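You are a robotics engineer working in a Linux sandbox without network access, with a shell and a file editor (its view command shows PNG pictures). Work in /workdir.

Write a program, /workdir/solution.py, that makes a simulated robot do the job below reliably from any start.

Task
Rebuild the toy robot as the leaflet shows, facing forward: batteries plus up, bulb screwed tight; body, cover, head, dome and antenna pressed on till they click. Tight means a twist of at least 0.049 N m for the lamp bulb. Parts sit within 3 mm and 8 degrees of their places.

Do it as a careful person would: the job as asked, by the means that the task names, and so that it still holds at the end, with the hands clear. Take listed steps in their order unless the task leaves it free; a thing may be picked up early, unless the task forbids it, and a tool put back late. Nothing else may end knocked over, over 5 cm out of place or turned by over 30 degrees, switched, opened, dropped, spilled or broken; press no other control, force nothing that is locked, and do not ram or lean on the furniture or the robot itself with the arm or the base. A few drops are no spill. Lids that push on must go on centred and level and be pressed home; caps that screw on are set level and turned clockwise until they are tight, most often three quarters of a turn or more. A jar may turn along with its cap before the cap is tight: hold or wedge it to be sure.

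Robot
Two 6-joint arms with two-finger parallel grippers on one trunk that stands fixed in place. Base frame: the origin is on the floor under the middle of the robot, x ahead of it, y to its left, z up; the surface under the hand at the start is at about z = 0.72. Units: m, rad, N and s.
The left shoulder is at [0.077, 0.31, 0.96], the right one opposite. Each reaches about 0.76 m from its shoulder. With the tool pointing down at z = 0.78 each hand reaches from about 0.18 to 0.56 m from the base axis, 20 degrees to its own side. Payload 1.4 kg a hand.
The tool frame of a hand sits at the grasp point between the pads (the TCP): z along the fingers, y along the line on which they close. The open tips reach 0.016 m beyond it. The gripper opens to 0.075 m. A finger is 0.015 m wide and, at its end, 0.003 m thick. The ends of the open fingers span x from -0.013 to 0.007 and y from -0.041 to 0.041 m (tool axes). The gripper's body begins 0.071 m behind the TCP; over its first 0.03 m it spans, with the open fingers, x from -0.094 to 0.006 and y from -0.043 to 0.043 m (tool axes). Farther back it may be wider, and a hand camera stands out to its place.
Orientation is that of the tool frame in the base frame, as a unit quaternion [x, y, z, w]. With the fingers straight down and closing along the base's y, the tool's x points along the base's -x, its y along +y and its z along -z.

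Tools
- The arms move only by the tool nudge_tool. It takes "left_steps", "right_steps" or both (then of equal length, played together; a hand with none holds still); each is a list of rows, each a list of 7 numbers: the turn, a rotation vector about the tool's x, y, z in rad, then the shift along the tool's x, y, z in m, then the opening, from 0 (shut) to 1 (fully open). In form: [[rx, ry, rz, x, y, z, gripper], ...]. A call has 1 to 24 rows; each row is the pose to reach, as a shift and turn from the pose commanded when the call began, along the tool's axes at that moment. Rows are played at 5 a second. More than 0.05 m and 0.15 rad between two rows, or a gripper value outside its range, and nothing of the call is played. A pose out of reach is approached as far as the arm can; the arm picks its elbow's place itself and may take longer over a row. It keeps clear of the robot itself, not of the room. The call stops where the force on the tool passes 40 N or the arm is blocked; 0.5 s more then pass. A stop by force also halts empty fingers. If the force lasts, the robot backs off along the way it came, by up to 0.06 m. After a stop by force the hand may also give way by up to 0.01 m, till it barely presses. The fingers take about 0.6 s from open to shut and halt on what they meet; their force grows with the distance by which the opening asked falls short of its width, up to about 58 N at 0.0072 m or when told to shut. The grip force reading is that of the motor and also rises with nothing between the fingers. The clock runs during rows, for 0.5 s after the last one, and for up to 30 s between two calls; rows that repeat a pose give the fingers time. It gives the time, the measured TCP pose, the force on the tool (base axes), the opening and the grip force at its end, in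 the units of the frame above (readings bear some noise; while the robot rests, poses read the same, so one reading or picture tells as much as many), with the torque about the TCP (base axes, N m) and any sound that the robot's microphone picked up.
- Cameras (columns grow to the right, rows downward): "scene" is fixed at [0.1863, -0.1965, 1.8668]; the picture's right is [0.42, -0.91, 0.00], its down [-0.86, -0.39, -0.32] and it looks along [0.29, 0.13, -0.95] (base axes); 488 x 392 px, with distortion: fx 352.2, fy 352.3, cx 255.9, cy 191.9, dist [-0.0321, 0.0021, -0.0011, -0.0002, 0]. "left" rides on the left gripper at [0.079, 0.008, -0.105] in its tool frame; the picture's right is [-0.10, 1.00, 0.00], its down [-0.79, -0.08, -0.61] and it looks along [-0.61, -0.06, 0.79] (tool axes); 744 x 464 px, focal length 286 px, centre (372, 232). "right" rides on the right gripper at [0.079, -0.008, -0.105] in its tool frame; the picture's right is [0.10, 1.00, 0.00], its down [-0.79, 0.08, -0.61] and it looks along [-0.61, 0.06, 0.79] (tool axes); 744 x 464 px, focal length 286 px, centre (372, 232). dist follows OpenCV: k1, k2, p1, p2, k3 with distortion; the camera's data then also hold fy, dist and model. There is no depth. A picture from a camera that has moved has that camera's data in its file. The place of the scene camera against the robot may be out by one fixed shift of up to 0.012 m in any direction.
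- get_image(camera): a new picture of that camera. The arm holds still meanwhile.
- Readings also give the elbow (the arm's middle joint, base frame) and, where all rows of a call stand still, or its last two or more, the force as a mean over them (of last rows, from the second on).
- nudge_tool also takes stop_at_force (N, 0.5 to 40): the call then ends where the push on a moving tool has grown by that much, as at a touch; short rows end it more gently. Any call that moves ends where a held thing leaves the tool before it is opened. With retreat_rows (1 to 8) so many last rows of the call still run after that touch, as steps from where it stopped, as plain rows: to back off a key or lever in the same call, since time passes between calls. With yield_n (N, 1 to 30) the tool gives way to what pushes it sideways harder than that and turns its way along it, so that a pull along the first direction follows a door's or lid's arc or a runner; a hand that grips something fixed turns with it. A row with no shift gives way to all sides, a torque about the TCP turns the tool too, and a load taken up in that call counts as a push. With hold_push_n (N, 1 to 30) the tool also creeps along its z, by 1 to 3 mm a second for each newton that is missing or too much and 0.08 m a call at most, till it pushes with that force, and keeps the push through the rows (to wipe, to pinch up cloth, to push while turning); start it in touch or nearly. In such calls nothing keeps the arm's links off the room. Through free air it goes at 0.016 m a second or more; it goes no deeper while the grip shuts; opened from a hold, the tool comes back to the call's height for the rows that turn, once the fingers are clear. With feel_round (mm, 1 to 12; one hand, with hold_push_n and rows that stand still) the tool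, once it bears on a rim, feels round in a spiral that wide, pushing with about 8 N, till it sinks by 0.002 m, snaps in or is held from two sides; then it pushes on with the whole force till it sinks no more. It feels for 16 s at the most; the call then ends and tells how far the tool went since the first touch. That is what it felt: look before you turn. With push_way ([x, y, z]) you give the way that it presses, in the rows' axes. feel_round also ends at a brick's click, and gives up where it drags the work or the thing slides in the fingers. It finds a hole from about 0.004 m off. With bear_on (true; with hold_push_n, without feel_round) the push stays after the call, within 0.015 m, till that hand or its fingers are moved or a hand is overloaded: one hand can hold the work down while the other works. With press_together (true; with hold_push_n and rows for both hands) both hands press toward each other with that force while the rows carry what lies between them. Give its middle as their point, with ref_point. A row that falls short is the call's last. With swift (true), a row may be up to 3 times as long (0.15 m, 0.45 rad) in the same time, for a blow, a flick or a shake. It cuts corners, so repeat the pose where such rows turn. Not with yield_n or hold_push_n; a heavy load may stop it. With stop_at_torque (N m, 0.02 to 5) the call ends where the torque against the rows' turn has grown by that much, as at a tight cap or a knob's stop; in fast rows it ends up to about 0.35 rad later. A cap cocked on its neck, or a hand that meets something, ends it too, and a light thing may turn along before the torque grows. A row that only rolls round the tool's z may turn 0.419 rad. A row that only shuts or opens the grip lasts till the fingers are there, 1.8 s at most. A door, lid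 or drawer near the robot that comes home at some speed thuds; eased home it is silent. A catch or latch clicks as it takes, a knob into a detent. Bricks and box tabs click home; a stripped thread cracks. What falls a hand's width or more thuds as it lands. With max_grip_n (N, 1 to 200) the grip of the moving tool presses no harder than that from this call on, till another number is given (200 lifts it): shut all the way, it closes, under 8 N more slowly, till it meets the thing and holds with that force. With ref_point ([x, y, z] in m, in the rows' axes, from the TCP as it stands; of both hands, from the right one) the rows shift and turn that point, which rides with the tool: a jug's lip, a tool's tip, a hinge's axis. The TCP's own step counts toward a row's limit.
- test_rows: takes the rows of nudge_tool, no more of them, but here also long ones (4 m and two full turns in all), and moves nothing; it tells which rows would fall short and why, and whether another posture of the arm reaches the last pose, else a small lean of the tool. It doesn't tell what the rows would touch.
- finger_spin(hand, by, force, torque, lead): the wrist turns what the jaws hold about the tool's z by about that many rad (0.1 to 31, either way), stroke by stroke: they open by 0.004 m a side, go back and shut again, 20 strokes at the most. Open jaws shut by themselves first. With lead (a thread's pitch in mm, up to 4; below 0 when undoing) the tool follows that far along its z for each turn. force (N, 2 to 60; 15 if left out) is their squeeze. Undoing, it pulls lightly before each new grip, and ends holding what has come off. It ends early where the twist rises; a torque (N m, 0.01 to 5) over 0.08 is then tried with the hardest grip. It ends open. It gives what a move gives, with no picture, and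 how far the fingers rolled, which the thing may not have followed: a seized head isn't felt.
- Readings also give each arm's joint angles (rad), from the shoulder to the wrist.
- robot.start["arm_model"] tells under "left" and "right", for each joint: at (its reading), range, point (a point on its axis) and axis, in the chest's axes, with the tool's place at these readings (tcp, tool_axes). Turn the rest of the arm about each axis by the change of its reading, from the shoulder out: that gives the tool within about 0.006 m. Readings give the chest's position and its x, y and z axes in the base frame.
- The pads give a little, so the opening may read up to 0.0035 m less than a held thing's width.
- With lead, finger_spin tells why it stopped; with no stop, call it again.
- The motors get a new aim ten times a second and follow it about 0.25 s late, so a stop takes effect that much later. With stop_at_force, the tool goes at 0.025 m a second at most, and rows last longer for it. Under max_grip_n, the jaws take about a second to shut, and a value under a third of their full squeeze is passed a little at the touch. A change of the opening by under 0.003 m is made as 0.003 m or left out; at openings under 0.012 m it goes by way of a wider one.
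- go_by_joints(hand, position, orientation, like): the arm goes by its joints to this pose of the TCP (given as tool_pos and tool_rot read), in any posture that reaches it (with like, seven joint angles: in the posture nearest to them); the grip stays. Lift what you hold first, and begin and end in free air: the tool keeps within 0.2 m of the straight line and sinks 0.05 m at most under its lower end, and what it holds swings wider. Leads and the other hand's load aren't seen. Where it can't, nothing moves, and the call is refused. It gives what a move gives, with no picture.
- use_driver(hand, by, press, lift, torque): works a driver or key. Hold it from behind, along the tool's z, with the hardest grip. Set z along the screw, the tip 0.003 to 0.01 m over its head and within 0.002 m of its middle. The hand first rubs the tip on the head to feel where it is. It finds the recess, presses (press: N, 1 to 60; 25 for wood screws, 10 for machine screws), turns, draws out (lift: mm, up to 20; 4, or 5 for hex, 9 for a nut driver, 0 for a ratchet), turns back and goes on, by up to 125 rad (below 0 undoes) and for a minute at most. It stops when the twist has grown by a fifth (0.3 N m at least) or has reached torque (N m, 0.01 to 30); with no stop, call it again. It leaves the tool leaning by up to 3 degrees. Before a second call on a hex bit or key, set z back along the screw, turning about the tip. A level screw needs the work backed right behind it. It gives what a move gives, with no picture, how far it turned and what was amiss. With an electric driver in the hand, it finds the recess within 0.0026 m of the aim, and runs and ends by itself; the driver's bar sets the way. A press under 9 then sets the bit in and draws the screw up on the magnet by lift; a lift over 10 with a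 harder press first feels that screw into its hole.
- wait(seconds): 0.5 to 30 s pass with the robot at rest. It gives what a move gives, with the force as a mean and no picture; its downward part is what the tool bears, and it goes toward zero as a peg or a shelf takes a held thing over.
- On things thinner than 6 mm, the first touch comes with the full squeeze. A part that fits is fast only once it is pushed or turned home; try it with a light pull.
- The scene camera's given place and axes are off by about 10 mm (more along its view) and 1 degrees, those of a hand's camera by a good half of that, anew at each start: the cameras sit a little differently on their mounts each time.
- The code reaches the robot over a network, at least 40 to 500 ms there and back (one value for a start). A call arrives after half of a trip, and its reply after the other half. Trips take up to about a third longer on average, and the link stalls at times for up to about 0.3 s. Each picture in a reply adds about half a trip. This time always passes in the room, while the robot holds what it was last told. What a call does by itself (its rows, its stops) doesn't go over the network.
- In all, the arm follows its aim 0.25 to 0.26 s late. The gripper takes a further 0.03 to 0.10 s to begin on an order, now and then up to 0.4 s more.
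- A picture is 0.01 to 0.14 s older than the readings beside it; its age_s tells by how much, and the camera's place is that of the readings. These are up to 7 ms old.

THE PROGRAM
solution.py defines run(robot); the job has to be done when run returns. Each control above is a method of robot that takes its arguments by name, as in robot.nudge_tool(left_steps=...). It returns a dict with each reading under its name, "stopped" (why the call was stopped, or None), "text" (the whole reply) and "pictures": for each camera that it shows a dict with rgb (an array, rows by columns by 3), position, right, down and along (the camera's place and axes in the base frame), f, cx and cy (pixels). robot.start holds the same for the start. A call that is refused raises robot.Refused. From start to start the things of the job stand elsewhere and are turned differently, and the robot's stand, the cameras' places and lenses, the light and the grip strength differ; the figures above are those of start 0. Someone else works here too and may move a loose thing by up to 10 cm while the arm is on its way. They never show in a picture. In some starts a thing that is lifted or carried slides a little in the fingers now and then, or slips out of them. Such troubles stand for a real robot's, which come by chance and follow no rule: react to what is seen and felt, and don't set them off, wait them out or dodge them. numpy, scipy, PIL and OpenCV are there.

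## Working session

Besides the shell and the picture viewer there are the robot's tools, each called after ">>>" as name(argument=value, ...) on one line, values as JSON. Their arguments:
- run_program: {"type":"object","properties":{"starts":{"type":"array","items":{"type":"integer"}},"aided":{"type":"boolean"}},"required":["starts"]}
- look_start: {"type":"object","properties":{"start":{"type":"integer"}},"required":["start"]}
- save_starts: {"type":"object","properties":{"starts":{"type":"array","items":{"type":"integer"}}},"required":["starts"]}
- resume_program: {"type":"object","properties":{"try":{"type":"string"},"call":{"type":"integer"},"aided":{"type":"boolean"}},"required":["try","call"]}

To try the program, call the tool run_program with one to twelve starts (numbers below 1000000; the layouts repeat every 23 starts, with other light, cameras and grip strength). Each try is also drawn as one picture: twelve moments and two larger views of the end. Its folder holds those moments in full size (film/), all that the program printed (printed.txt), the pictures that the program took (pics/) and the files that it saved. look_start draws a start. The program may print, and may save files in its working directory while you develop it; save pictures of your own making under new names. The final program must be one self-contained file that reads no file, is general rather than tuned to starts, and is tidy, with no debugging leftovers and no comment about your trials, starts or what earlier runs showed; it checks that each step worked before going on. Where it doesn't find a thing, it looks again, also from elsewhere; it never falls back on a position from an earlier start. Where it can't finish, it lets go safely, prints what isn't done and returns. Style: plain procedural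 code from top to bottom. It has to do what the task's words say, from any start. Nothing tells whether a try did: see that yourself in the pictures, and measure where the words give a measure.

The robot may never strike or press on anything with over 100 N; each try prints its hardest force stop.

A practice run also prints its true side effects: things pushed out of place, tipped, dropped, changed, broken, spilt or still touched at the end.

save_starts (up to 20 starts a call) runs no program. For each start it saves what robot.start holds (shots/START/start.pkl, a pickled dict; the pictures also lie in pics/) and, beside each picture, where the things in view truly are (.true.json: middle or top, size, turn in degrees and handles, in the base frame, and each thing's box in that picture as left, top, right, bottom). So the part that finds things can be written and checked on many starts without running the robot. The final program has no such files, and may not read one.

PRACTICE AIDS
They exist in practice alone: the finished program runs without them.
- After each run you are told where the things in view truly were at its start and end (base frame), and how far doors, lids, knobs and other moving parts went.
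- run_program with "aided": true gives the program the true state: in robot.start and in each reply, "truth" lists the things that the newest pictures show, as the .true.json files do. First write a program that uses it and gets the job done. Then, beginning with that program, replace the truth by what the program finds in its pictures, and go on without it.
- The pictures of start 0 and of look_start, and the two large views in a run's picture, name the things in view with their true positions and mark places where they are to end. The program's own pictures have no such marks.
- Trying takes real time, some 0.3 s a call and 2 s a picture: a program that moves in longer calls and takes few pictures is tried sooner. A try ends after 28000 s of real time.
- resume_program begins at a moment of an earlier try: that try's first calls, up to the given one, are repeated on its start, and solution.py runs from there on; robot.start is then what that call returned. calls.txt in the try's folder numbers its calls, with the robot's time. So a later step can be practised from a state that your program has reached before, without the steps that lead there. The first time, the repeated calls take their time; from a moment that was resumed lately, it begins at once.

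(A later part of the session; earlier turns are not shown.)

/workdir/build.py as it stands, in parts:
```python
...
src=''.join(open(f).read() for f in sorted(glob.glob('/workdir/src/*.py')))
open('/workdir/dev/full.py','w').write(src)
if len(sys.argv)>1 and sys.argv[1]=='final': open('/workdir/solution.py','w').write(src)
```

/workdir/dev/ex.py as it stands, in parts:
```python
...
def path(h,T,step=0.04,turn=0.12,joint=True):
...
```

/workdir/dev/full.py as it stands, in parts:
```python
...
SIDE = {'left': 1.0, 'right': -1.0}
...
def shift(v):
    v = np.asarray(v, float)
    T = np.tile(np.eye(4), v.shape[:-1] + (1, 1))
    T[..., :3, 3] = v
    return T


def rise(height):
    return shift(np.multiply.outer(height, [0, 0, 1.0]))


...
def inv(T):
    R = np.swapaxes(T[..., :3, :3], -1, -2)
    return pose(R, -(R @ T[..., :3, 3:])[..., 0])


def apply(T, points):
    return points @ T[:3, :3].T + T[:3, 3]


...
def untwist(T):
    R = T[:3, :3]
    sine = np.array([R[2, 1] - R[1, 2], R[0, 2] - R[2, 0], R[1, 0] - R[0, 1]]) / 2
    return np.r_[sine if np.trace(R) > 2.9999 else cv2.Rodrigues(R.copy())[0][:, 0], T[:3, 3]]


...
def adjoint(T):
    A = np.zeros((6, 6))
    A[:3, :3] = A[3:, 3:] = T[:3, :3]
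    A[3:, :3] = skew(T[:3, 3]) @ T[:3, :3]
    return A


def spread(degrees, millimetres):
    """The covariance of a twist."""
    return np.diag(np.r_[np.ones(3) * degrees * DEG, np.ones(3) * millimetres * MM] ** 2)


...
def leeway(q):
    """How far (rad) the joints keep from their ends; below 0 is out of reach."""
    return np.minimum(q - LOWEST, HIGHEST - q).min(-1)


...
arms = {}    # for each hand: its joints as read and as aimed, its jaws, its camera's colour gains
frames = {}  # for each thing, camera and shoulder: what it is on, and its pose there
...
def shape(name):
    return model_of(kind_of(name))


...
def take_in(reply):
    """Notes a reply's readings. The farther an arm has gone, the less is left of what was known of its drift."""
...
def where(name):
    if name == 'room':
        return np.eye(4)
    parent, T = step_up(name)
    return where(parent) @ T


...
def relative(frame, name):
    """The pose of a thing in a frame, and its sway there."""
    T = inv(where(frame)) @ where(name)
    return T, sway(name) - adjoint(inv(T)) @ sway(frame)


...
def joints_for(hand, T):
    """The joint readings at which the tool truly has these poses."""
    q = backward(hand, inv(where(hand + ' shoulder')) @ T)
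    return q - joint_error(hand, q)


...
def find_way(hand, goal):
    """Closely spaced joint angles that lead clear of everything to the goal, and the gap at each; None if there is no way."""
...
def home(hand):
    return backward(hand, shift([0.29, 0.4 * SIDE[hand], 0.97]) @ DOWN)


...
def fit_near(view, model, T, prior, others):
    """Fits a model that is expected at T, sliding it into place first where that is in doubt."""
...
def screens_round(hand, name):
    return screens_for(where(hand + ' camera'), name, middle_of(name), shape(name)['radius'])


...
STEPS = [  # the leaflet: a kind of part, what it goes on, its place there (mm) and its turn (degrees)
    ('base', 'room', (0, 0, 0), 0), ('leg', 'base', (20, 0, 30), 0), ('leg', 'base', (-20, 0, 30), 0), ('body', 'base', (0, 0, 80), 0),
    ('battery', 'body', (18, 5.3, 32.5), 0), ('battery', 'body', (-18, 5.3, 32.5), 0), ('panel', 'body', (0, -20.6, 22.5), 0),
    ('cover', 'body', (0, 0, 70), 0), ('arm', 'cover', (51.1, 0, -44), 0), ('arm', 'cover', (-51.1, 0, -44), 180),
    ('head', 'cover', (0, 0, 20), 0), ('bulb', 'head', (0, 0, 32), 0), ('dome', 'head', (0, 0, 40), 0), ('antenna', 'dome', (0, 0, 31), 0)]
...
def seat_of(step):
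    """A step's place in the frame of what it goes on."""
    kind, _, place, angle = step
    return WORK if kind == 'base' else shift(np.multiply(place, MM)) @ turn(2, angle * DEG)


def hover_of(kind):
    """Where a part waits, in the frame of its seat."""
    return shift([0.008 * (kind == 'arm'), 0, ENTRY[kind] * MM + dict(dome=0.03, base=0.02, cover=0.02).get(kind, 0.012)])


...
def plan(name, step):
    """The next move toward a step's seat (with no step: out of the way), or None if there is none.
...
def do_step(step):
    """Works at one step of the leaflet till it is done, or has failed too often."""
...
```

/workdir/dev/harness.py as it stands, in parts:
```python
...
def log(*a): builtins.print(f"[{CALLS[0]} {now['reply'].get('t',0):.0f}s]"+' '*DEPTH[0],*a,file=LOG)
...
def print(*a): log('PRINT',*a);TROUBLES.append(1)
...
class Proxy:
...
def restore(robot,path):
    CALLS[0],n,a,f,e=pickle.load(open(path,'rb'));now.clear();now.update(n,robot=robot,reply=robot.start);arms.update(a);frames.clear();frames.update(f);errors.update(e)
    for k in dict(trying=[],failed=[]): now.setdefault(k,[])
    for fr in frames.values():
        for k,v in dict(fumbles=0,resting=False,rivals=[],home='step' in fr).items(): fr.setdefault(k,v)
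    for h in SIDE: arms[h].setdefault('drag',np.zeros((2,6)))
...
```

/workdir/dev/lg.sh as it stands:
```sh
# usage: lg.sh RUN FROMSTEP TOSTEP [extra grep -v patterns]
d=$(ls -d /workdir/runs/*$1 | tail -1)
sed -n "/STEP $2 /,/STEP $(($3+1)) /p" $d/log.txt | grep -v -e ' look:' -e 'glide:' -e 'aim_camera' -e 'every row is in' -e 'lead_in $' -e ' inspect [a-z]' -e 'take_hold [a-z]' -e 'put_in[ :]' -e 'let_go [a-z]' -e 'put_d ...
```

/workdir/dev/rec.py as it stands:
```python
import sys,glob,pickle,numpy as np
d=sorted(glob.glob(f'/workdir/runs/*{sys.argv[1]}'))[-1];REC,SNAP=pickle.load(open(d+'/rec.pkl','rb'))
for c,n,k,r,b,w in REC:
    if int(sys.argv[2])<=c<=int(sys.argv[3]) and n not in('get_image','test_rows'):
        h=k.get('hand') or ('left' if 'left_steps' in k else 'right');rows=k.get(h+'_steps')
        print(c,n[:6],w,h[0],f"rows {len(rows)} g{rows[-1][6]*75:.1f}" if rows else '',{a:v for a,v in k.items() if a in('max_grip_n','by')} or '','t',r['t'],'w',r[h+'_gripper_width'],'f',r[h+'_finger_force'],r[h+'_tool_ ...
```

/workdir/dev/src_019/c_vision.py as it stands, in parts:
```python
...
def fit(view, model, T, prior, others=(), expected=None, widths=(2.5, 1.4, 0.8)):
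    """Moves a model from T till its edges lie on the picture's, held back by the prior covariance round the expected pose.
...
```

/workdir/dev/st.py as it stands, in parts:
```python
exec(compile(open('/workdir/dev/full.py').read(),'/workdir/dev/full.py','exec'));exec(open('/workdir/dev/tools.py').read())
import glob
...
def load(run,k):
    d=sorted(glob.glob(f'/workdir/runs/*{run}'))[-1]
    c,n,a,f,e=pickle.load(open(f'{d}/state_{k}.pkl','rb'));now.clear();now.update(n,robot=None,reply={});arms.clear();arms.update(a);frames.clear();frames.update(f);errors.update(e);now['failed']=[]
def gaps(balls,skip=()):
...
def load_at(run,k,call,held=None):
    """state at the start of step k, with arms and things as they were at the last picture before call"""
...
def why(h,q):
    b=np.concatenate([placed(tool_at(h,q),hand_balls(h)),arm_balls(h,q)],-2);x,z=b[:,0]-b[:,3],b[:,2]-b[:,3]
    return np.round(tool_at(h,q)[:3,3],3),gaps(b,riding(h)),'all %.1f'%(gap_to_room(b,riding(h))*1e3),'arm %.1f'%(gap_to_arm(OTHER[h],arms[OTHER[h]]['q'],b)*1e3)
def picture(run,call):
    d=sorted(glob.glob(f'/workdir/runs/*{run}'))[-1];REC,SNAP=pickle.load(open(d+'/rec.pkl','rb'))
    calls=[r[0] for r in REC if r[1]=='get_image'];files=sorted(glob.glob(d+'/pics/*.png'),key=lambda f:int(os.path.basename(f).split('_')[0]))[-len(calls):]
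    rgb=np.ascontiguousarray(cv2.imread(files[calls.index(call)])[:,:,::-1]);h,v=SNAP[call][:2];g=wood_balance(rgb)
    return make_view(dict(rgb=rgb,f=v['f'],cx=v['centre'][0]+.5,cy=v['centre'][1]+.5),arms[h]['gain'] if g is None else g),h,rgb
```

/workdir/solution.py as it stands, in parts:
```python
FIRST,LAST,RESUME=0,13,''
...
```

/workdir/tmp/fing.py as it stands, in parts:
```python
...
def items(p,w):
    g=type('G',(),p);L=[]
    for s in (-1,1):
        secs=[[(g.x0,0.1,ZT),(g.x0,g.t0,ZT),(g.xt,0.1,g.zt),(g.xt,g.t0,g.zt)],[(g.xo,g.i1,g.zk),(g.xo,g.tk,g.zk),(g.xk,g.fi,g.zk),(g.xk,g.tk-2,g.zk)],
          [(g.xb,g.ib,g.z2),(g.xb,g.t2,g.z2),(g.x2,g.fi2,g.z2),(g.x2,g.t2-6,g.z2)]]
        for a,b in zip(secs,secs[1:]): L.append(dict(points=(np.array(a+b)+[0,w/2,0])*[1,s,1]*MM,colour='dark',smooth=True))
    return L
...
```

```bash
cd /workdir; export OMP_NUM_THREADS=1 OPENBLAS_NUM_THREADS=1; cat > tmp/a.py <<'E'
exec(open('dev/st.py').read())
load_at('022_start0',12,1098,('dome','right'))
for h in SIDE: print(h,np.round(arms[h]['q'],2),why(h,arms[h]['q']),why(h,home(h)))
f=find_way('left',home('left'));print(f is None)
load_at('022_start6',9,516,('arm 2','right'))
for h in SIDE: print(h,np.round(arms[h]['q'],2),why(h,arms[h]['q']),why(h,home(h)))
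step=STEPS[9];m=plan('arm 2',step);seat=where(step[1])@seat_of(step)
high=seat@hover_of('arm')@inv(frames['arm 2']['pose'])
g=joints_for('right',high);print(why('right',g))
print(find_way('right',g) is None)
for dz in (0,.005,.01,.02,.03,.05):
    q=joints_for('right',rise(dz)@where('right'));print(dz,leeway(q),why('right',q))
E
python tmp/a.py; sed -n 508,522p runs/022_start6/calls.txt; sed -n '/^\[512/,/^\[516/p' runs/022_start6/log.txt | cut -c1-200
```

```text
left [-1.35  0.32  1.91  0.65 -0.52  0.89] (array([ 0.24, -0.03,  0.91]), {}, 'all 30.0', 'arm 30.0') (array([0.3 , 0.4 , 0.97]), {}, 'all 30.0', 'arm 30.0')
right [ 0.87  0.49  1.2   1.42 -0.02 -0.56] (array([ 0.32, -0.04,  0.98]), {'head': 28.9, 'bulb': 11.6}, 'all 11.6', 'arm 30.0') (array([ 0.28, -0.4 ,  0.97]), {}, 'all 30.0', 'arm 30.0')
True
left [0.35 0.07 1.79 1.28 0.   0.35] (array([0.29, 0.41, 0.97]), {}, 'all 30.0', 'arm 30.0') (array([0.29, 0.41, 0.97]), {}, 'all 30.0', 'arm 30.0')
right [-0.12  1.24  0.5   1.35  0.63  1.4 ] (array([ 0.58, -0.42,  0.83]), {'rack': 3.2}, 'all 3.2', 'arm 30.0') (array([ 0.3 , -0.4 ,  0.97]), {}, 'all 30.0', 'arm 30.0')
(array([0.38, 0.01, 0.93]), {'cover': 11.0}, 'all 11.0', 'arm 30.0')
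True
0 0.00015634063207858873 (array([ 0.58, -0.42,  0.83]), {'rack': 3.2}, 'all 3.2', 'arm 30.0')
0.005 -0.03275822532781686 (array([ 0.58, -0.42,  0.83]), {'rack': 3.2}, 'all 3.2', 'arm 30.0')
0.01 -0.07336069708889137 (array([ 0.58, -0.42,  0.84]), {'rack': 3.2}, 'all 3.2', 'arm 30.0')
0.02 -0.25672293222424347 (array([ 0.58, -0.42,  0.85]), {'rack': 3.8}, 'all 3.8', 'arm 30.0')
0.03 -0.2567069405368385 (array([ 0.58, -0.42,  0.86]), {'rack': 4.8}, 'all 4.8', 'arm 30.0')
0.05 -0.2566721939443587 (array([ 0.57, -0.42,  0.88]), {'rack': 7.7}, 'all 7.7', 'arm 30.0')
508 928.7 s nudge_tool
509 931.6 s nudge_tool
510 933.8 s nudge_tool
511 936.1 s nudge_tool
512 937.8 s nudge_tool
513 940.6 s nudge_tool
514 940.7 s get_image
515 941.3 s test_rows
516 946.1 s nudge_tool
517 976.1 s test_rows
518 977.5 s nudge_tool
519 979.8 s test_rows
520 981.4 s nudge_tool
521 983.2 s nudge_tool
522 985.3 s nudge_tool
[512 938s] take_hold: width 17.5/18.0 force 20.8 off [-0.0 -0.5 0.1 -0.7 0.0 0.6]
[513 941s] glide: [0.0 -0.4 -0.1 -2.4 0.3 15.5] F[1.2, -0.4, -2.6]
[514 941s] look: r arm 2=0.64
[514 941s] check_hold arm 2 0.64 moved [0.1 0.3 -0.5 0.2 -0.1 -0.4] w17.5 est [582, -413, 794] y-89 t1 true [570, -420, 792] y-90 t1
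[514 941s] plan: arm 2 cost 0.6 right w18 lean 36>37 last True to [ 0.35 -0.01  0.83] pad [18.  0. 71.]
[514 941s] put_in arm 2
[515 941s]  TEXT test_rows every row is in reach
[516 946s] PRINT Trouble: the right arm has no clear way.
```

```bash
cd /workdir; sed -n 75,174p src/a_geometry.py; grep -n "def joints_for" -A12 src/*.py; python dev/rec.py 022_start6 512 516 | cut -c1-260 | head -40
```

```text
    R = T[:3, :3]
    sine = np.array([R[2, 1] - R[1, 2], R[0, 2] - R[2, 0], R[1, 0] - R[0, 1]]) / 2
    return np.r_[sine if np.trace(R) > 2.9999 else cv2.Rodrigues(R.copy())[0][:, 0], T[:3, 3]]


def angle_of(T):
    return np.arccos(np.clip((T[..., 0, 0] + T[..., 1, 1] + T[..., 2, 2] - 1) / 2, -1, 1))


def adjoint(T):
    A = np.zeros((6, 6))
    A[:3, :3] = A[3:, 3:] = T[:3, :3]
    A[3:, :3] = skew(T[:3, 3]) @ T[:3, :3]
    return A


def spread(degrees, millimetres):
    """The covariance of a twist."""
    return np.diag(np.r_[np.ones(3) * degrees * DEG, np.ones(3) * millimetres * MM] ** 2)


def spread_about(T, point, degrees, millimetres):
    """The same for a body at T that turns about one of its points, with the figures given along the room's axes."""
    A = adjoint(pose(T[:3, :3].T, point))
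    return A @ spread(degrees, millimetres) @ A.T


# ---------------------------------------------------------------- The arms' joints

LINKS = [((0, 0, 0), 2, 1, 0), ((0.02, 0, 0), 1, 1, 0), ((0, 0, 0.264), 1, 1, -90), ((0.245, 0, 0.06), 1, 1, -90),
         ((0, 0, -0.074), 0, -1, 0), ((0, 0, 0), 2, -1, 0)]  # offset, axis, sense, degrees at a reading of nought
DOWN = np.diag([-1.0, 1, -1, 1])
WRIST_TO_TOOL = np.array([0.044, 0, 0.1663])
TIPS, TIPS_END = np.array([(-1, 0, 12), (-0.6, 0, 15)]) * MM
LOWEST = np.array([-2.4, -1.536, 0.5, -1.536, -1.536, -2.059])
HIGHEST = np.array([2.4, 2.059, 3.054, 1.536, 1.536, 2.059])


def shoulder(hand):
    return np.array([0.06, 0.3 * SIDE[hand], 0.96])


def link_poses(hand, q):
    """The poses of the six links and of the tool, for joint angles of shape (..., 6)."""
    frames = [shift(shoulder(hand))]
    for i, (offset, axis, sense, nought) in enumerate(LINKS):
        frames.append(frames[-1] @ shift(offset) @ turn(axis, sense * q[..., i] + nought * DEG))
    return frames[1:] + [frames[-1] @ DOWN @ shift(WRIST_TO_TOOL)]


def forward(hand, q):
    return link_poses(hand, q)[6]


def jacobian(hand, q):
    """The twist of the tool, in its own axes, for each joint's turn."""
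    frames = link_poses(hand, q)
    back = inv(frames[6])
    return np.array([sense * adjoint(back @ F)[:, axis] for F, (_, axis, sense, _) in zip(frames, LINKS)]).T


def backward(hand, T):
    """The joint angles for tool poses. Out of reach, the elbow comes out straight, which is beyond its range."""
    upper, fore, kink, wrist = 0.264, np.hypot(0.245, 0.06), np.arctan2(0.06, 0.245), 0.074
    x, y, z = np.moveaxis(T[..., :3, 3] - T[..., :3, :3] @ WRIST_TO_TOOL - shoulder(hand), -1, 0)
    swing = np.arctan2(y, x)
    R = turn(2, -swing) @ T
    pitch = np.arctan2(-R[..., 0, 2], -R[..., 2, 2])
    side = -np.arcsin(np.clip(R[..., 1, 2], -1, 1))
    R = turn(0, side) @ turn(1, -pitch) @ R
    out, up = np.hypot(x, y) - 0.02 + wrist * np.sin(pitch), z + wrist * np.cos(pitch)
    cosine = (out ** 2 + up ** 2 - upper ** 2 - fore ** 2) / (2 * upper * fore)
    bend = np.arccos(np.clip(cosine, -1, 1))
    lean = np.arctan2(out, up) - np.arctan2(fore * np.sin(bend), upper + fore * np.cos(bend))
    return np.stack([swing, lean, bend + kink, pitch + np.pi - lean - bend - kink, side, np.arctan2(R[..., 0, 1], R[..., 1, 1])], -1)


def leeway(q):
    """How far (rad) the joints keep from their ends; below 0 is out of reach."""
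    return np.minimum(q - LOWEST, HIGHEST - q).min(-1)


def own_weight(q, weights=((14, 1, (0, 0, 0.17)), (12, 2, (0.16, 0, 0.05)), (4, 4, (0, 0, 0)), (7, 5, (0, 0, -0.07)))):
    """About the torque (N m) on each joint from the arm's weight, or from given weights (N, link, place on it)."""
    frames, torque = link_poses('left', q), np.zeros(q.shape)
    for weight, link, middle in weights:
        point = (frames[link] @ np.r_[middle, 1])[..., :3]
        for i in range(1, min(link, 5) + 1):
            axis, arm = LINKS[i][2] * frames[i][..., :3, LINKS[i][1]], point - frames[i][..., :3, 3]
            torque[..., i] += weight * (axis[..., 1] * arm[..., 0] - axis[..., 0] * arm[..., 1])
    return torque


def read_joints(hand, reply):
    """The joint angles of a reply, sharpened by its finer reading of the tool's position."""
    a, s = reply[hand + '_joint angles'], -SIDE[hand]
    q = np.array([s * a[0], a[1], a[3], a[4], s * (a[5] - np.pi / 2), s * a[6]])
    J = jacobian(hand, q)[3:]
    miss = apply(inv(forward(hand, q)), np.array(reply[hand + '_tool_pos']))
    return q + J.T @ np.linalg.solve(J @ J.T + 0.003 * np.eye(3), miss)
src/d_world.py:185:def joints_for(hand, T):
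src/d_world.py-186-    """The joint readings at which the tool truly has these poses."""
src/d_world.py-187-    q = backward(hand, inv(where(hand + ' shoulder')) @ T)
src/d_world.py-188-    return q - joint_error(hand, q)
512 nudge_ take_hold r rows 1 g0.0 {'max_grip_n': 25} t 937.8 w 0.0175 f 20.8 [0.5728, -0.4262, 0.8118] [0.2, 0.2, 0.8] 0.04 q6 1.398
513 nudge_ glide r rows 11 g0.0  t 940.6 w 0.0175 f 21.5 [0.5749, -0.4265, 0.8261] [1.2, -0.4, -2.6] -0.01 q6 1.398
516 nudge_ go l rows 21 g4.0  t 946.1 w 0.0052 f 0.0 [0.2891, 0.3999, 0.9695] [-1.3, -0.5, -1.1] 0.0 q6 -0.354
```

```bash
cd /workdir; export OMP_NUM_THREADS=1 OPENBLAS_NUM_THREADS=1; cat > tmp/a.py <<'E'
exec(open('dev/st.py').read())
REC,SNAP=pickle.load(open('runs/022_start6/rec.pkl','rb'))
for r in REC:
    if 504<=r[0]<=517 and r[1]=='nudge_tool':
        print(r[0],r[5],np.round(r[4]['right'][0],3),np.round(r[4]['right'][1],3),'->',r[3]['right_joint angles'],r[3]['right_tool_pos'],r[3]['stopped'])
r=[r for r in REC if r[0]==513][0]
print(np.round(np.array(r[2]['right_steps'])[:,:6]*1e3,1))
E
python tmp/a.py; sed -n '/^\[502/,/^\[512/p' runs/022_start6/log.txt | cut -c1-200
```

```text
505 go [-0.21  0.8   1.2   0.85 -0.31 -1.22] [-0.21  0.8   1.21  0.84 -0.31 -1.22] -> [-0.129, 1.075, 0.0, 0.67, 1.353, 2.073, 1.237] [0.5502, -0.4076, 0.8621] None
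506 go [-0.13  1.08  0.67  1.35  0.53  1.27] [-0.13  1.07  0.67  1.35  0.5   1.24] -> [-0.084, 1.183, 0.0, 0.572, 1.379, 2.208, 1.447] [0.5657, -0.4064, 0.8404] None
508 glide [-0.08  1.18  0.57  1.36  0.64  1.45] [-0.08  1.18  0.57  1.38  0.64  1.45] -> [-0.086, 1.19, 0.0, 0.581, 1.328, 2.211, 1.436] [0.5738, -0.4089, 0.8349] None
509 glide [-0.09  1.19  0.58  1.33  0.65  1.44] [-0.09  1.19  0.58  1.33  0.64  1.44] -> [-0.117, 1.201, 0.0, 0.646, 1.227, 2.213, 1.398] [0.5756, -0.4255, 0.8137] None
510 inch [-0.12  1.19  0.65  1.22  0.64  1.4 ] [-0.12  1.2   0.65  1.23  0.64  1.4 ] -> [-0.117, 1.199, 0.0, 0.649, 1.23, 2.213, 1.398] [0.5736, -0.4255, 0.813] None
511 inch [-0.12  1.2   0.65  1.23  0.64  1.4 ] [-0.12  1.2   0.65  1.23  0.64  1.4 ] -> [-0.122, 1.203, 0.0, 0.648, 1.234, 2.201, 1.398] [0.573, -0.4263, 0.8117] None
512 take_hold [-0.12  1.2   0.65  1.23  0.63  1.4 ] [-0.12  1.2   0.65  1.23  0.63  1.4 ] -> [-0.122, 1.196, 0.0, 0.658, 1.227, 2.203, 1.398] [0.5728, -0.4262, 0.8118] None
513 glide [-0.12  1.2   0.65  1.23  0.63  1.4 ] [-0.12  1.2   0.66  1.23  0.63  1.4 ] -> [-0.122, 1.246, 0.0, 0.503, 1.34, 2.203, 1.398] [0.5749, -0.4265, 0.8261] None
516 go [-0.12  1.2   0.52  1.35  0.63  1.4 ] [-0.12  1.25  0.5   1.34  0.63  1.4 ] -> [-0.122, 1.244, 0.0, 0.499, 1.347, 2.203, 1.398] [0.574, -0.4264, 0.8272] None
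[[-15.   -4.5   9.2  -8.    2.2 -11.4]
 [-20.6  -5.5  13.3 -12.5   2.7 -17.3]
 [-22.   -5.7  14.4 -15.3   2.6 -21. ]
 [-18.9  -5.2  12.  -16.2   2.  -22.4]
 [-10.6  -3.7   5.8 -15.1   0.7 -21.2]
 [  3.8  -1.3  -4.9 -11.7  -1.4 -17. ]
 [ 18.1   1.3 -15.6  -8.2  -3.5 -12.8]
 [ 18.2   1.3 -15.7 -10.4  -3.6 -15.8]
 [ 18.2   1.3 -15.7 -10.4  -3.6 -15.8]
 [ 18.2   1.3 -15.7 -10.4  -3.6 -15.8]
 [ -2.5  -2.6  -0.1 -17.6  -1.  -25. ]]
[502 917s]   look: r rack=0.92 tray=0.87 leg 1=0.59 arm 2=0.76
[502 917s]  inspect: arm 2 True doubt 2.5 rivals 0 est [580, -413, 780] y-89 t2 true [570, -420, 779] y-90 t2
[502 917s] locate: arm 2
[502 917s] plan: arm 2 cost 1.5 right w18 lean 36>37 last True to [ 0.36 -0.01  0.83] pad [19.  0. 71.]
[502 917s] take_hold arm 2
[504 919s]  TEXT test_rows every row is in reach
[507 926s]  look: r arm 2=0.66 rack=0.90 head=0.83
[508 929s]   glide: [-0.2 -0.0 -0.3 -0.6 -2.3 -0.3] F[0.8, 0.1, -0.5]
[508 929s]  bring 1 [-0.6 -1.6 0.1 8.2 -4.8 -5.2] > [-0.2 -0.0 -0.3 -0.6 -2.3 -0.3]
[509 932s]  glide: [0.1 0.3 -0.4 -2.5 -1.7 -1.9] F[-1.8, 0.4, -0.7]
[511 936s]  bring 2 [0.1 0.3 -0.4 -2.5 -1.7 -1.9] > [-0.6 -0.2 -0.2 0.1 -0.9 0.2]
[512 938s] take_hold: width 17.5/18.0 force 20.8 off [-0.0 -0.5 0.1 -0.7 0.0 0.6]
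```

```bash
cd /workdir; W=180 bash dev/lg.sh 022_start1 6 6 'bring' | head -90
```

```text
[351] ======== STEP 6 ('panel', 'body', (0, -20.6, 22.5), 0)
[351] locate 
[357] inspect: panel True doubt 1.4 rivals 0 est [481, -29, 755] y-92 t0 true [490, -12, 754] y-90 t0
[357] locate: panel
[357] plan: panel cost 0.4 right w4 lean 8>8 last True to [ 0.31 -0.03  0.84] pad [ 1.  0. 54.]
[366] take_hold: width 3.6/4.0 force 50.6 off [-0.1 0.3 -0.0 0.3 -0.0 -1.0]
[368] check_hold panel 0.74 moved [0.2 0.9 -0.7 0.7 -0.2 -0.9] w3.8 est [480, -30, 782] y-91 t1 true [488, -13, 780] y-90 t0
[368] plan: panel cost 0.5 right w4 lean 8>9 last True to [ 0.31 -0.03  0.84] pad [ 0. -0. 52.]
[371] check_hold panel 0.68 moved [-0.2 -1.2 0.4 0.2 -0.2 -1.8] w3.8 est [308, -27, 914] y-135 t2 true [321, -13, 911] y-134 t1
[376] try_poses panel 27 moved [6.5 -0.1 3.6 -3.7 1.3 -4.7]
[376] off [7.2 1.6 4.6 -6.4 6.8 57.1] s0.67 doubt 0.83
[379] off [0.2 0.1 0.5 -1.3 0.1 51.6] s0.62 doubt 0.72
[384] dip: 8.0 z 868.7 F[-1.6, -1.9, 0.8]
[386] off [0.4 -0.6 -0.2 -0.4 0.6 46.7] s0.64 doubt 0.63
[387] press: 3.0 at [308.5 -26.9 868.5] lean 9.2 F[1.3, 1.0, 5.6]
[390] off [0.4 -0.5 -0.2 -0.7 0.7 46.8] s0.64 doubt 0.58
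[391] dip: -2.9 z 872.8 F[0.5, -0.1, -0.2]
[396] dip: 7.6 z 868.5 F[-2.2, -2.2, 0.7]
[398] off [0.3 -0.3 -0.1 -1.1 0.6 46.6] s0.65 doubt 0.54
[399] press: 3.0 at [309.2 -26.4 868. ] lean 9.3 F[1.9, 0.7, 5.9]
[402] off [0.3 -0.2 -0.0 -1.5 0.7 46.7] s0.65 doubt 0.52
[403] dip: -3.0 z 872.0 F[1.5, 1.3, 1.2]
[407] dip: 8.4 z 868.7 F[-0.9, -1.7, 0.6]
[409] off [0.2 -0.5 0.0 0.1 0.2 46.8] s0.65 doubt 0.50
[410] press: 3.0 at [308.3 -27.4 868.2] lean 9.2 F[0.9, -0.4, 4.9]
[413] off [0.2 -0.5 0.0 -0.2 0.6 46.8] s0.65 doubt 0.48
[414] dip: -2.9 z 872.0 F[1.9, 2.8, 1.0]
[414] lead_in: False
[417] off [0.0 -0.1 0.1 -1.0 0.6 58.9] s0.57 doubt 0.54
[422] try_poses panel 27 moved [0.9 7.8 2.9 -9.3 0.3 -1.1]
[422] try_poses panel 1620 moved [-8.3 -35.1 3.1 12.7 2.8 39.0]
[422] PRINT Trouble: the panel sits another way in the jaws.
[422] recover 
[424] plan: None
[424] plan: None
[424] put_back panel
[434] let_go: est [503, -29, 826] y-85 t33 true [316, -15, 913] y-139 t7
[435] adopt: panel q0.83 rivals 1 est [542, 30, 738] y2 t90 true [550, 47, 738] y3 t90
[435] put_back: est [542, 30, 738] y2 t90 true [550, 47, 738] y3 t90
[435] locate 
[440] inspect: panel True doubt 1.2 rivals 0 est [542, 30, 738] y2 t90 true [550, 47, 738] y3 t90
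[440] locate: panel
[440] plan: None
[440] make_way 
[440] way_out: panel -> panel left way [-1.   -0.03  0.  ] travel 45 cost 1.2
[440] shove panel est [542, 30, 738] y2 t90 true [550, 47, 738] y3 t90
[453] push_along: [0.3 -0.3 0.3 2.3 0.2 -0.1] F[3.7, -0.8, 0.7]
[459] inspect: panel True doubt 1.1 rivals 0 est [498, 29, 739] y-3 t90 true [507, 46, 738] y-2 t90
[459] shove: est [498, 29, 739] y-3 t90 true [507, 46, 738] y-2 t90
[459] make_way: True
[459] locate 
[462] inspect: panel True doubt 1.1 rivals 0 est [497, 29, 739] y-3 t90 true [507, 46, 738] y-2 t90
[462] locate: panel
[462] plan: None
[462] make_way 
[462] way_out: panel -> tray left way [ 1.   -0.03  0.  ] travel 27 cost 0.4
[462] shove tray est [546, 23, 727] y-91 t0 true [555, 40, 728] y-90 t0
[477] push_along: [2.5 9.0 -1.2 -39.5 6.2 -20.6] F[-2.2, 1.7, -0.9]
[483] inspect: tray True doubt 1.5 rivals 0 est [554, 23, 727] y-92 t0 true [563, 39, 728] y-91 t0
[483] shove: est [554, 23, 727] y-92 t0 true [563, 39, 728] y-91 t0
[483] make_way: True
[483] locate 
[486] inspect: panel True doubt 1.2 rivals 0 est [505, 29, 739] y-4 t90 true [515, 45, 738] y-3 t90
[486] locate: panel
[486] plan: None
[486] make_way 
[486] way_out: panel -> panel left way [-1.    0.07  0.  ] travel 25 cost 0.8
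[486] shove panel est [505, 29, 739] y-4 t90 true [515, 45, 738] y-3 t90
[494] push_along: [0.2 -0.4 0.1 -0.5 0.5 1.1] F[-1.9, 1.4, 0.3]
[500] inspect: panel True doubt 1.3 rivals 0 est [484, 30, 740] y-6 t89 true [494, 46, 738] y-5 t90
[500] shove: est [484, 30, 740] y-6 t89 true [494, 46, 738] y-5 t90
[500] make_way: True
[500] locate 
[503] inspect: panel True doubt 1.2 rivals 0 est [484, 30, 740] y-6 t89 true [494, 46, 738] y-5 t90
[503] locate: panel
[503] plan: panel cost 4.2 left w49 lean 36>53 last True to [ 0.31 -0.03  0.84] pad [  0. -12.  54.]
[518] PRINT Trouble: the jaws did not shut squarely on the panel.
[518] recover 
[519] locate 
[522] inspect: panel True doubt 1.4 rivals 0 est [482, 31, 742] y-6 t89 true [494, 46, 738] y-5 t90
[522] locate: panel
[522] plan: panel cost 4.5 left w49 lean 44>45 last True to [ 0.31 -0.03  0.84] pad [  0. -12.  55.]
[529] take_hold: width 49.1/48.8 force 22.6 off [-0.1 0.3 0.1 0.6 0.0 0.7]
[531] check_hold panel 0.71 moved [-0.6 -5.0 -0.0 2.7 0.1 -2.7] w49.1 est [485, 30, 772] y-7 t85 true [494, 46, 767] y-5 t90
[531] plan: panel cost 0.8 left w49 lean 45>41 last True to [ 0.31 -0.03  0.84] pad [-0. -7. 57.]
[535] check_hold panel 0.69 moved [-0.5 0.3 -0.1 0.0 -0.1 -0.2] w49.1 est [307, -28, 913] y-134 t0 true [320, -20, 911] y-133 t5
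[540] PRINT Trouble: the toy is not where it was.
[540] recover 
[542] locate 
[569] adopt: tray q0.72 rivals 0 est [580, 88, 728] y-93 t0 true [585, 108, 728] y-91 t0
```

```bash
cd /workdir; export OMP_NUM_THREADS=1 OPENBLAS_NUM_THREADS=1; grep -n "def play_in_jaws" -A10 src/*.py; sed -n '/^\[371/,/^\[379/p' runs/022_start1/log.txt | cut -c1-220; python dev/see.py 022_start1 371:panel:110 375:panel:110 376:panel:110 385:panel:110 386:panel:110 421:panel:110
```

```text
src/d_world.py:167:def play_in_jaws(name, degrees, millimetres):
src/d_world.py-168-    """The covariance of a held thing that may have slid by so much between the pads."""
src/d_world.py-169-    A = adjoint(inv(frames[name]['pose']) @ shift(TIPS))
src/d_world.py-170-    return A @ spread(degrees * np.array([0.25, 1, 0.25]), millimetres * np.array([1, 0.08, 1])) @ A.T
src/d_world.py-171-
src/d_world.py-172-
src/d_world.py-173-def relabel(name, S):
src/d_world.py-174-    """Turns the thing's own frame."""
src/d_world.py-175-    F = np.eye(SIZE)
src/d_world.py-176-    F[SPAN[name], SPAN[name]] = adjoint(inv(S))
src/d_world.py-177-    now['P'] = F @ now['P'] @ F.T
[371 736s]  look: r panel=0.68
[371 736s]  check_hold panel 0.68 moved [-0.2 -1.2 0.4 0.2 -0.2 -1.8] w3.8 est [308, -27, 914] y-135 t2 true [321, -13, 911] y-134 t1
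[373 737s]  TEXT test_rows every row is in reach
[374 742s]  aim_camera: left dist 0.139 tilt 80
[376 742s]  try_poses panel 27 moved [6.5 -0.1 3.6 -3.7 1.3 -4.7]
[376 742s]  look: l base=0.84 leg 2=0.85 body=0.85 battery 1=0.47 battery 2=0.44 panel=0.67 | r base=0.80 leg 1=0.64 body=0.81 battery 1=0.67 battery 2=0.58 panel=0.33
[376 742s]  look_at_toy: off [7.2 1.6 4.6 -6.4 6.8 57.1] s0.67 doubt 0.83
[376 742s]  lead_in 
[377 745s]    glide: [0.1 0.2 -0.1 -0.3 0.4 0.1] F[-0.1, 0.0, -0.8]
[377 745s]   bring 1 [3.9 6.3 -4.6 -8.6 0.9 -5.6] > [0.1 0.2 -0.1 -0.5 0.5 0.1]
[379 745s]   look: l base=0.84 leg 2=0.86 body=0.82 panel=0.62 | r base=0.66 leg 1=0.61 body=0.80 battery 1=0.68 battery 2=0.57 panel=0.33
```

View /workdir/tmp/m.png

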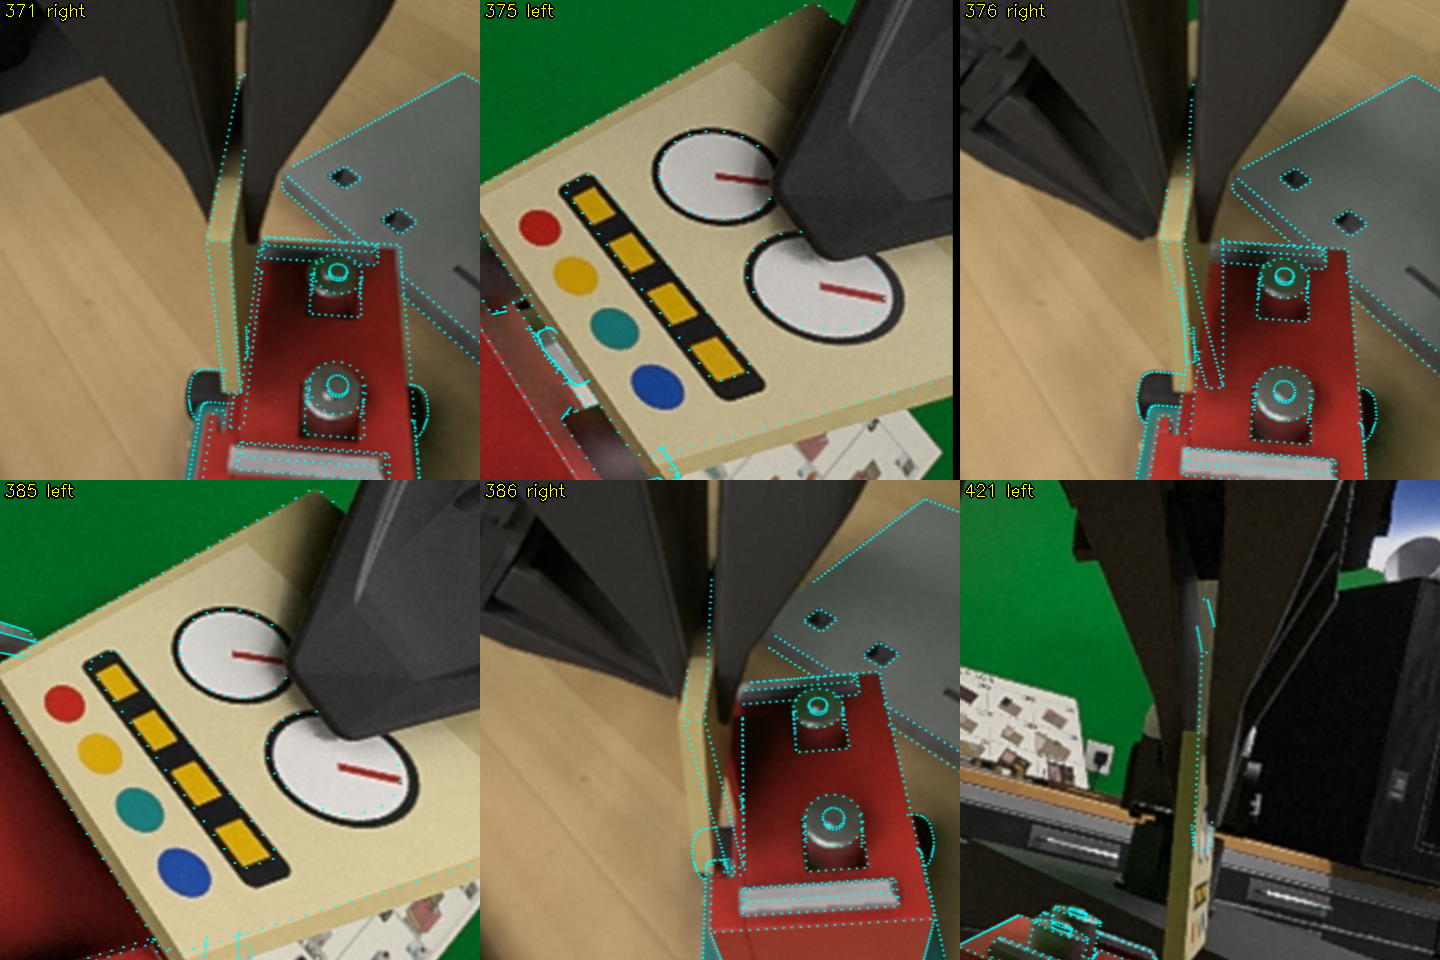

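```bash
cd /workdir; cat dev/mk.sh; cat > dev/replay.py <<'E'
"""usage: replay.py RUN STEP [UNTIL] : replays one step on the recorded replies, in step with the pictures"""
import sys,glob,re,os
run_name,k=sys.argv[1],int(sys.argv[2]);UNTIL=int(sys.argv[3]) if len(sys.argv)>3 else 10**6
d=sorted(glob.glob(f'/workdir/runs/*{run_name}'))[-1]
exec(compile(open(os.environ.get('FULL','/workdir/dev/full.py')).read(),'/workdir/dev/full.py','exec'));exec(open('/workdir/dev/tools.py').read())
os.makedirs('/workdir/tmp/rp',exist_ok=True);os.chdir('/workdir/tmp/rp')
FIRST=LAST=k;RESUME=None
exec(open('/workdir/dev/harness.py').read())
LOG=sys.stdout;save=lambda tag:None
OLD,OLDSNAP=pickle.load(open(d+'/rec.pkl','rb'))
TEXTS={int(m[1]):m[2] for m in (re.match(r'\[(\d+) \d+s\] *TEXT \w+ (.*)',l) for l in open(d+'/log.txt')) if m}
pcalls=[r[0] for r in OLD if r[1]=='get_image'];files=sorted(glob.glob(d+'/pics/*.png'),key=lambda f:int(os.path.basename(f).split('_')[0]))[-len(pcalls):]
class Done(BaseException): pass
class Replay:
    class Refused(Exception): pass
    def __init__(s,c): s.i=[r[0] for r in OLD].index(c+1);s.start=OLD[s.i-1][3]|dict(text='');s.last=s.start
    def give(s):
        r=OLD[s.i];s.i+=1;CALLS[0]=r[0]-1
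        if r[0]>UNTIL: raise Done
        return r[3]|dict(text=TEXTS.get(r[0],''))
    def test_rows(s,**k):
        if OLD[s.i][1]=='test_rows': return s.give()
        CALLS[0]-=1;return dict(text='')
    def nudge_tool(s,**k):
        while OLD[s.i][1]=='test_rows': s.i+=1
        if OLD[s.i][1]=='get_image': CALLS[0]-=1;return s.last|dict(text='',stopped=None)
        s.last=s.give();return s.last
    go_by_joints=nudge_tool
    def get_image(s,camera):
        while OLD[s.i][1]!='get_image':
            r=s.give()
            if OLD[s.i-1][1]!='test_rows': s.last=r;take_in(r)
        if OLD[s.i][2]['camera']!=camera: builtins.print('DIVERGED');raise Done
        c=OLD[s.i][0];r=s.give();v=OLDSNAP[c][1] if c in OLDSNAP else next(x[1] for x in OLDSNAP.values() if x[0]==camera)
        rgb=np.ascontiguousarray(cv2.imread(files[pcalls.index(c)])[:,:,::-1])
        return r|dict(pictures={camera:dict(rgb=rgb,f=v['f'],cx=v['centre'][0]+.5,cy=v['centre'][1]+.5)})
c0=pickle.load(open(f'{d}/state_{k}.pkl','rb'))[0]
restore(Proxy(Replay(c0)),f'{d}/state_{k}.pkl')
if os.environ.get('EXTRA'): exec(open('/workdir/'+os.environ['EXTRA']).read())
try: do_step(STEPS[k])
except Done: pass
pickle.dump((REC,SNAP),open('rec.pkl','wb'))
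E
export OMP_NUM_THREADS=1 OPENBLAS_NUM_THREADS=1; python build.py; time python dev/replay.py 022_start1 6 380 | tail -14 | cut -c1-200; sed -n 1,202p src/c_vision.py | grep -n "^def "
```

```text
# usage: mk.sh FIRST LAST [state file]   -> dev solution.py (frozen copy of the code)
cd /workdir; python build.py; n=$(date +%H%M%S); mkdir -p dev/frozen; cat dev/full.py dev/tools.py dev/harness.py $EXTRA > dev/frozen/$n.py
echo "FIRST,LAST,RESUME=$1,$2,'$3'
exec(compile(open('/workdir/dev/frozen/$n.py').read(),'/workdir/dev/frozen/$n.py','exec'))" > solution.py
python -m py_compile dev/frozen/$n.py
[368 731s] put_in panel
[369 731s]  TEXT test_rows every row is in reach
[371 736s]  look: r panel=0.68
[371 736s]  check_hold panel 0.68 moved [-0.2 -1.2 0.4 0.2 -0.2 -1.8] w3.8 est [308, -27, 914] y-135 t2 true [321, -13, 911] y-134 t1
[373 737s]  TEXT test_rows every row is in reach
[374 742s]  aim_camera: left dist 0.139 tilt 80
[376 742s]  try_poses panel 27 moved [6.5 -0.1 3.6 -3.7 1.3 -4.7]
[376 742s]  look: l base=0.84 leg 2=0.85 body=0.85 battery 1=0.47 battery 2=0.44 panel=0.67 | r base=0.80 leg 1=0.64 body=0.81 battery 1=0.67 battery 2=0.58 panel=0.33
[376 742s]  look_at_toy: off [7.2 1.6 4.6 -6.4 6.8 57.1] s0.67 doubt 0.83
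[376 742s]  lead_in 
[377 745s]    glide: [0.1 0.2 -0.1 -0.3 0.4 0.1] F[-0.1, 0.0, -0.8]
[377 745s]   bring 1 [3.9 6.3 -4.6 -8.6 0.9 -5.6] > [0.1 0.2 -0.1 -0.5 0.5 0.1]
[379 745s]   look: l base=0.84 leg 2=0.86 body=0.82 panel=0.62 | r base=0.66 leg 1=0.61 body=0.80 battery 1=0.68 battery 2=0.57 panel=0.33
[379 745s]   look_at_toy: off [0.2 0.1 0.5 -1.3 0.1 51.6] s0.62 doubt 0.72
9:def chroma(rgb):
14:def ramp(x, nought, one):
18:def wood_balance(rgb):
30:def colour_maps(image):
52:def make_view(picture, gain):
61:def project(view, points):
65:def hidden(screens, eye, points, grow):
80:def in_sight(view, model, T, points, others):
90:def outline(view, model, T, others=()):
105:def skin_points(view, model, T, others, most):
115:def colour_share(view, model, T, others=()):
121:def edge_strength(view, across, along):
127:def scan(view, pixels, normals, reach):
145:def fit(view, model, T, prior, others=(), expected=None, widths=(2.5, 1.4, 0.8)):
174:def coarse_maps(view):
187:def slide(view, model, T, reach, others=(), peaks=1):
real	0m4.671s
user	0m4.512s
sys	0m0.168s
```

```bash
cd /workdir; export OMP_NUM_THREADS=1 OPENBLAS_NUM_THREADS=1; sed -n 120,202p src/c_vision.py; cat > tmp/x.py <<'E'
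_tp=try_poses
def try_poses(n,views,poses):
    for h,v in views.items():
        T,J=relative(h+' camera',n);A=adjoint(shift(-shape(n)['middle']));C=A@J@now['P']@J.T@A.T
        log('  prior',h,fm(np.sqrt(np.diag(C))),'dist',np.round(apply(T,shape(n)['middle']),3))
        o=screens_round(h,n)
        for w in ((0.8,),(2.5,1.4,.8),(6,4,2.5,1.4,.8)):
            f=fit(v,shape(n),T,J@now['P']@J.T+spread(.1,.1),o,None,w);c=shift(shape(n)['middle'])
            log('   fit',w,'%.2f %.2f %d'%(f['edges'],f['score'],f['shown']),fm(untwist(inv(T@c)@f['pose']@c)))
        f=fit_near(v,shape(n),T,J@now['P']@J.T+spread(.1,.1),o);log('   near','%.2f %.2f %d'%(f['edges'],f['score'],f['shown']),fm(untwist(inv(T@c)@f['pose']@c)))
    _tp(n,views,poses)
E
EXTRA=tmp/x.py python dev/replay.py 022_start1 6 376 | tail -14 | cut -c1-200
```

```text
def edge_strength(view, across, along):
    power = np.einsum('...i,...i', across, across) - 2 * np.einsum('...i,...i', along, along)
    slope = np.maximum(np.sqrt(np.maximum(power, 0)) - 0.7 * view['grain'], 0)
    return slope / (slope + 2 * view['grain'])


def scan(view, pixels, normals, reach):
    """The four strongest edges of the picture along each normal: their offsets in pixels and their strengths."""
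    steps = np.arange(-reach, reach + 0.1, 0.5)
    line = pixels[:, None] + steps[:, None] * normals[:, None]
    lines = [(line + aside * normals[:, None, ::-1] * [1, -1]).astype(np.float32) for aside in (-1.2, 0, 1.2)]
    gx, gy = (sum(cv2.remap(view[name], at, None, cv2.INTER_CUBIC) for at in lines) / 3 for name in ('gx', 'gy'))
    nx, ny = normals.T.astype(np.float32)[:, :, None, None]
    across, along = gx * nx + gy * ny, gx * ny - gy * nx
    slope = np.linalg.norm(across, axis=2)
    before, here, after = slope[:, :-2], slope[:, 1:-1], slope[:, 2:]
    strength = edge_strength(view, across, along)[:, 1:-1] * ((here > before) & (here >= after))
    strength *= np.minimum(1, 2.5 * here / (cv2.dilate(slope, np.ones((1, 11), np.uint8))[:, 1:-1] + 1e-6)) ** 2
    offset = steps[1:-1] + 0.25 * (before - after) / np.minimum(before - 2 * here + after, -1e-6)
    best = np.argsort(-strength, 1)[:, :4]
    strength = np.take_along_axis(strength, best, 1)
    return np.where(strength > 0, np.take_along_axis(offset, best, 1), 99), strength


def fit(view, model, T, prior, others=(), expected=None, widths=(2.5, 1.4, 0.8)):
    """Moves a model from T till its edges lie on the picture's, held back by the prior covariance round the expected pose.

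    Gives the pose, what the picture alone tells about it (information and pull), how much of the model shows,
    and the shares of its edges and colours that agree.
    """
    expected, firm = T if expected is None else expected, np.linalg.inv(prior)
    for width in widths:
        points, normals, weight = outline(view, model, T, others)
        if len(points) < 5:
            return dict(pose=T, shown=0.0, edges=0.0, colours=0.0, score=0.0)
        placed = apply(T, points)
        push = view['f'] / placed[:, 2:] * np.c_[normals, -(normals * placed[:, :2]).sum(1) / placed[:, 2]] @ T[:3, :3]
        J = np.c_[np.cross(points, push), push]
        offset, strength = scan(view, project(view, placed), normals, 2.5 * width + 1.5)
        back, step = firm @ untwist(inv(T) @ expected), np.zeros(6)
        for sigma in np.array([1, 1, 0.85, 0.7, 0.7]) * width:
            likely = strength * np.exp(-0.5 * ((offset - (J @ step)[:, None]) / sigma) ** 2)
            total = likely.sum(1) + 1e-9
            trust = weight * total / (total + 0.15) * 0.5 / sigma ** 2
            information, pull = J.T @ (J * trust[:, None]), J.T @ (trust * (likely * offset).sum(1) / total)
            step = np.linalg.solve(firm + information, back + pull)
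        T = T @ twist(step)
    hit = (np.minimum(1, 2.2 * strength) * np.exp(-0.5 * ((offset - (J @ step)[:, None]) / 0.8) ** 2)).max(1)
    edges, colours = hit @ weight / (weight.sum() + 2), colour_share(view, model, T, others)
    return dict(pose=T, information=information, pull=pull - information @ step, shown=weight.sum(), edges=edges, colours=colours,
                score=0.65 * edges + 0.35 * colours)


def coarse_maps(view):
    """Half-size maps of the edges in eight directions and of the colours, widened so that near misses still count."""
    if 'coarse' not in view:
        maps = []
        for c, s in np.float32([(np.cos(a), np.sin(a)) for a in np.arange(8) * np.pi / 8]):
            strength = edge_strength(view, view['gx'] * c + view['gy'] * s, view['gx'] * s - view['gy'] * c)
            strength = cv2.GaussianBlur(cv2.dilate(strength, np.ones((3, 3), np.uint8)), (0, 0), 1.0)
            maps.append((strength - 0.5 * cv2.blur(strength, (15, 15)))[::2, ::2])
        maps += [cv2.GaussianBlur(m, (0, 0), 0.8)[::2, ::2] / np.float32(255) for m in view['colours']]
        view['coarse'] = np.pad(np.stack(maps), ((0, 0), (MARGIN, MARGIN), (MARGIN, MARGIN)))
    return view['coarse']


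def slide(view, model, T, reach, others=(), peaks=1):
    """Slides a model over the picture by up to so many pixels; gives the best pairs of score and pose."""
    points, normals, weight = outline(view, model, T, others)
    if len(points) < 8:
        return []
    skin, colour, share = skin_points(view, model, T, others, 160)
    few = slice(None, None, len(points) // 220 + 1)
    layers = np.r_[np.round(np.arctan2(normals[few, 1], normals[few, 0]) * 8 / np.pi).astype(int) % 8, 8 + colour]
    weights = np.float32(np.r_[1.3 * weight[few] / (weight[few].sum() + 3), 0.5 * share / (share.sum() + 0.1)])
    half = min(MARGIN - 1, int(reach / 2))
    u, v = np.round(project(view, apply(T, np.vstack([points[few], skin]))) / 2).astype(int).T + MARGIN - half
    windows = np.lib.stride_tricks.sliding_window_view(coarse_maps(view), (2 * half + 1,) * 2, (1, 2))
    score = np.tensordot(weights, windows[layers, v, u], 1)
    tops = np.argwhere(score >= cv2.dilate(score, np.ones((5, 5), np.uint8)))
    scale = 2 * apply(T, model['middle'])[2] / view['f']
    return [(score[i, j], shift([(j - half) * scale, (i - half) * scale, 0]) @ T) for i, j in tops[np.argsort(-score[tuple(tops.T)])[:peaks]]]
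[376 742s]    prior left [0.5 1.7 0.5 1.8 0.4 2.2] dist [-0.1  -0.03  0.1 ]
[376 742s]     fit (0.8,) 0.12 0.28 133 [-0.0 1.8 -0.0 0.4 0.0 0.1]
[376 742s]     fit (2.5, 1.4, 0.8) 0.30 0.41 136 [0.3 -0.4 -0.0 -1.9 0.6 0.5]
[376 742s]     fit (6, 4, 2.5, 1.4, 0.8) 0.44 0.55 145 [0.4 -0.7 0.2 -2.0 0.9 -2.1]
[376 742s]     near 0.43 0.57 153 [0.7 -2.9 0.6 -2.6 -0.8 -5.5]
[376 742s]    prior right [0.5 1.7 0.5 1.8 0.3 2.1] dist [ 0.01 -0.02  0.15]
[376 742s]     fit (0.8,) 0.69 0.71 79 [-0.2 0.8 -0.3 1.3 0.4 2.5]
[376 742s]     fit (2.5, 1.4, 0.8) 0.69 0.70 79 [-0.2 0.8 -0.2 1.3 0.4 2.6]
[376 742s]     fit (6, 4, 2.5, 1.4, 0.8) 0.69 0.70 78 [-0.2 0.8 -0.2 1.3 0.4 2.6]
[376 742s]     near 0.69 0.71 79 [-0.2 0.8 -0.3 1.3 0.4 2.6]
[376 742s]  try_poses panel 27 moved [6.5 -0.1 3.6 -3.7 1.3 -4.7]
[376 742s]  look: l base=0.84 leg 2=0.85 body=0.85 battery 1=0.47 battery 2=0.44 panel=0.67 | r base=0.80 leg 1=0.64 body=0.81 battery 1=0.67 battery 2=0.58 panel=0.33
[376 742s]  look_at_toy: off [7.2 1.6 4.6 -6.4 6.8 57.1] s0.67 doubt 0.83
[376 742s]  lead_in 
```

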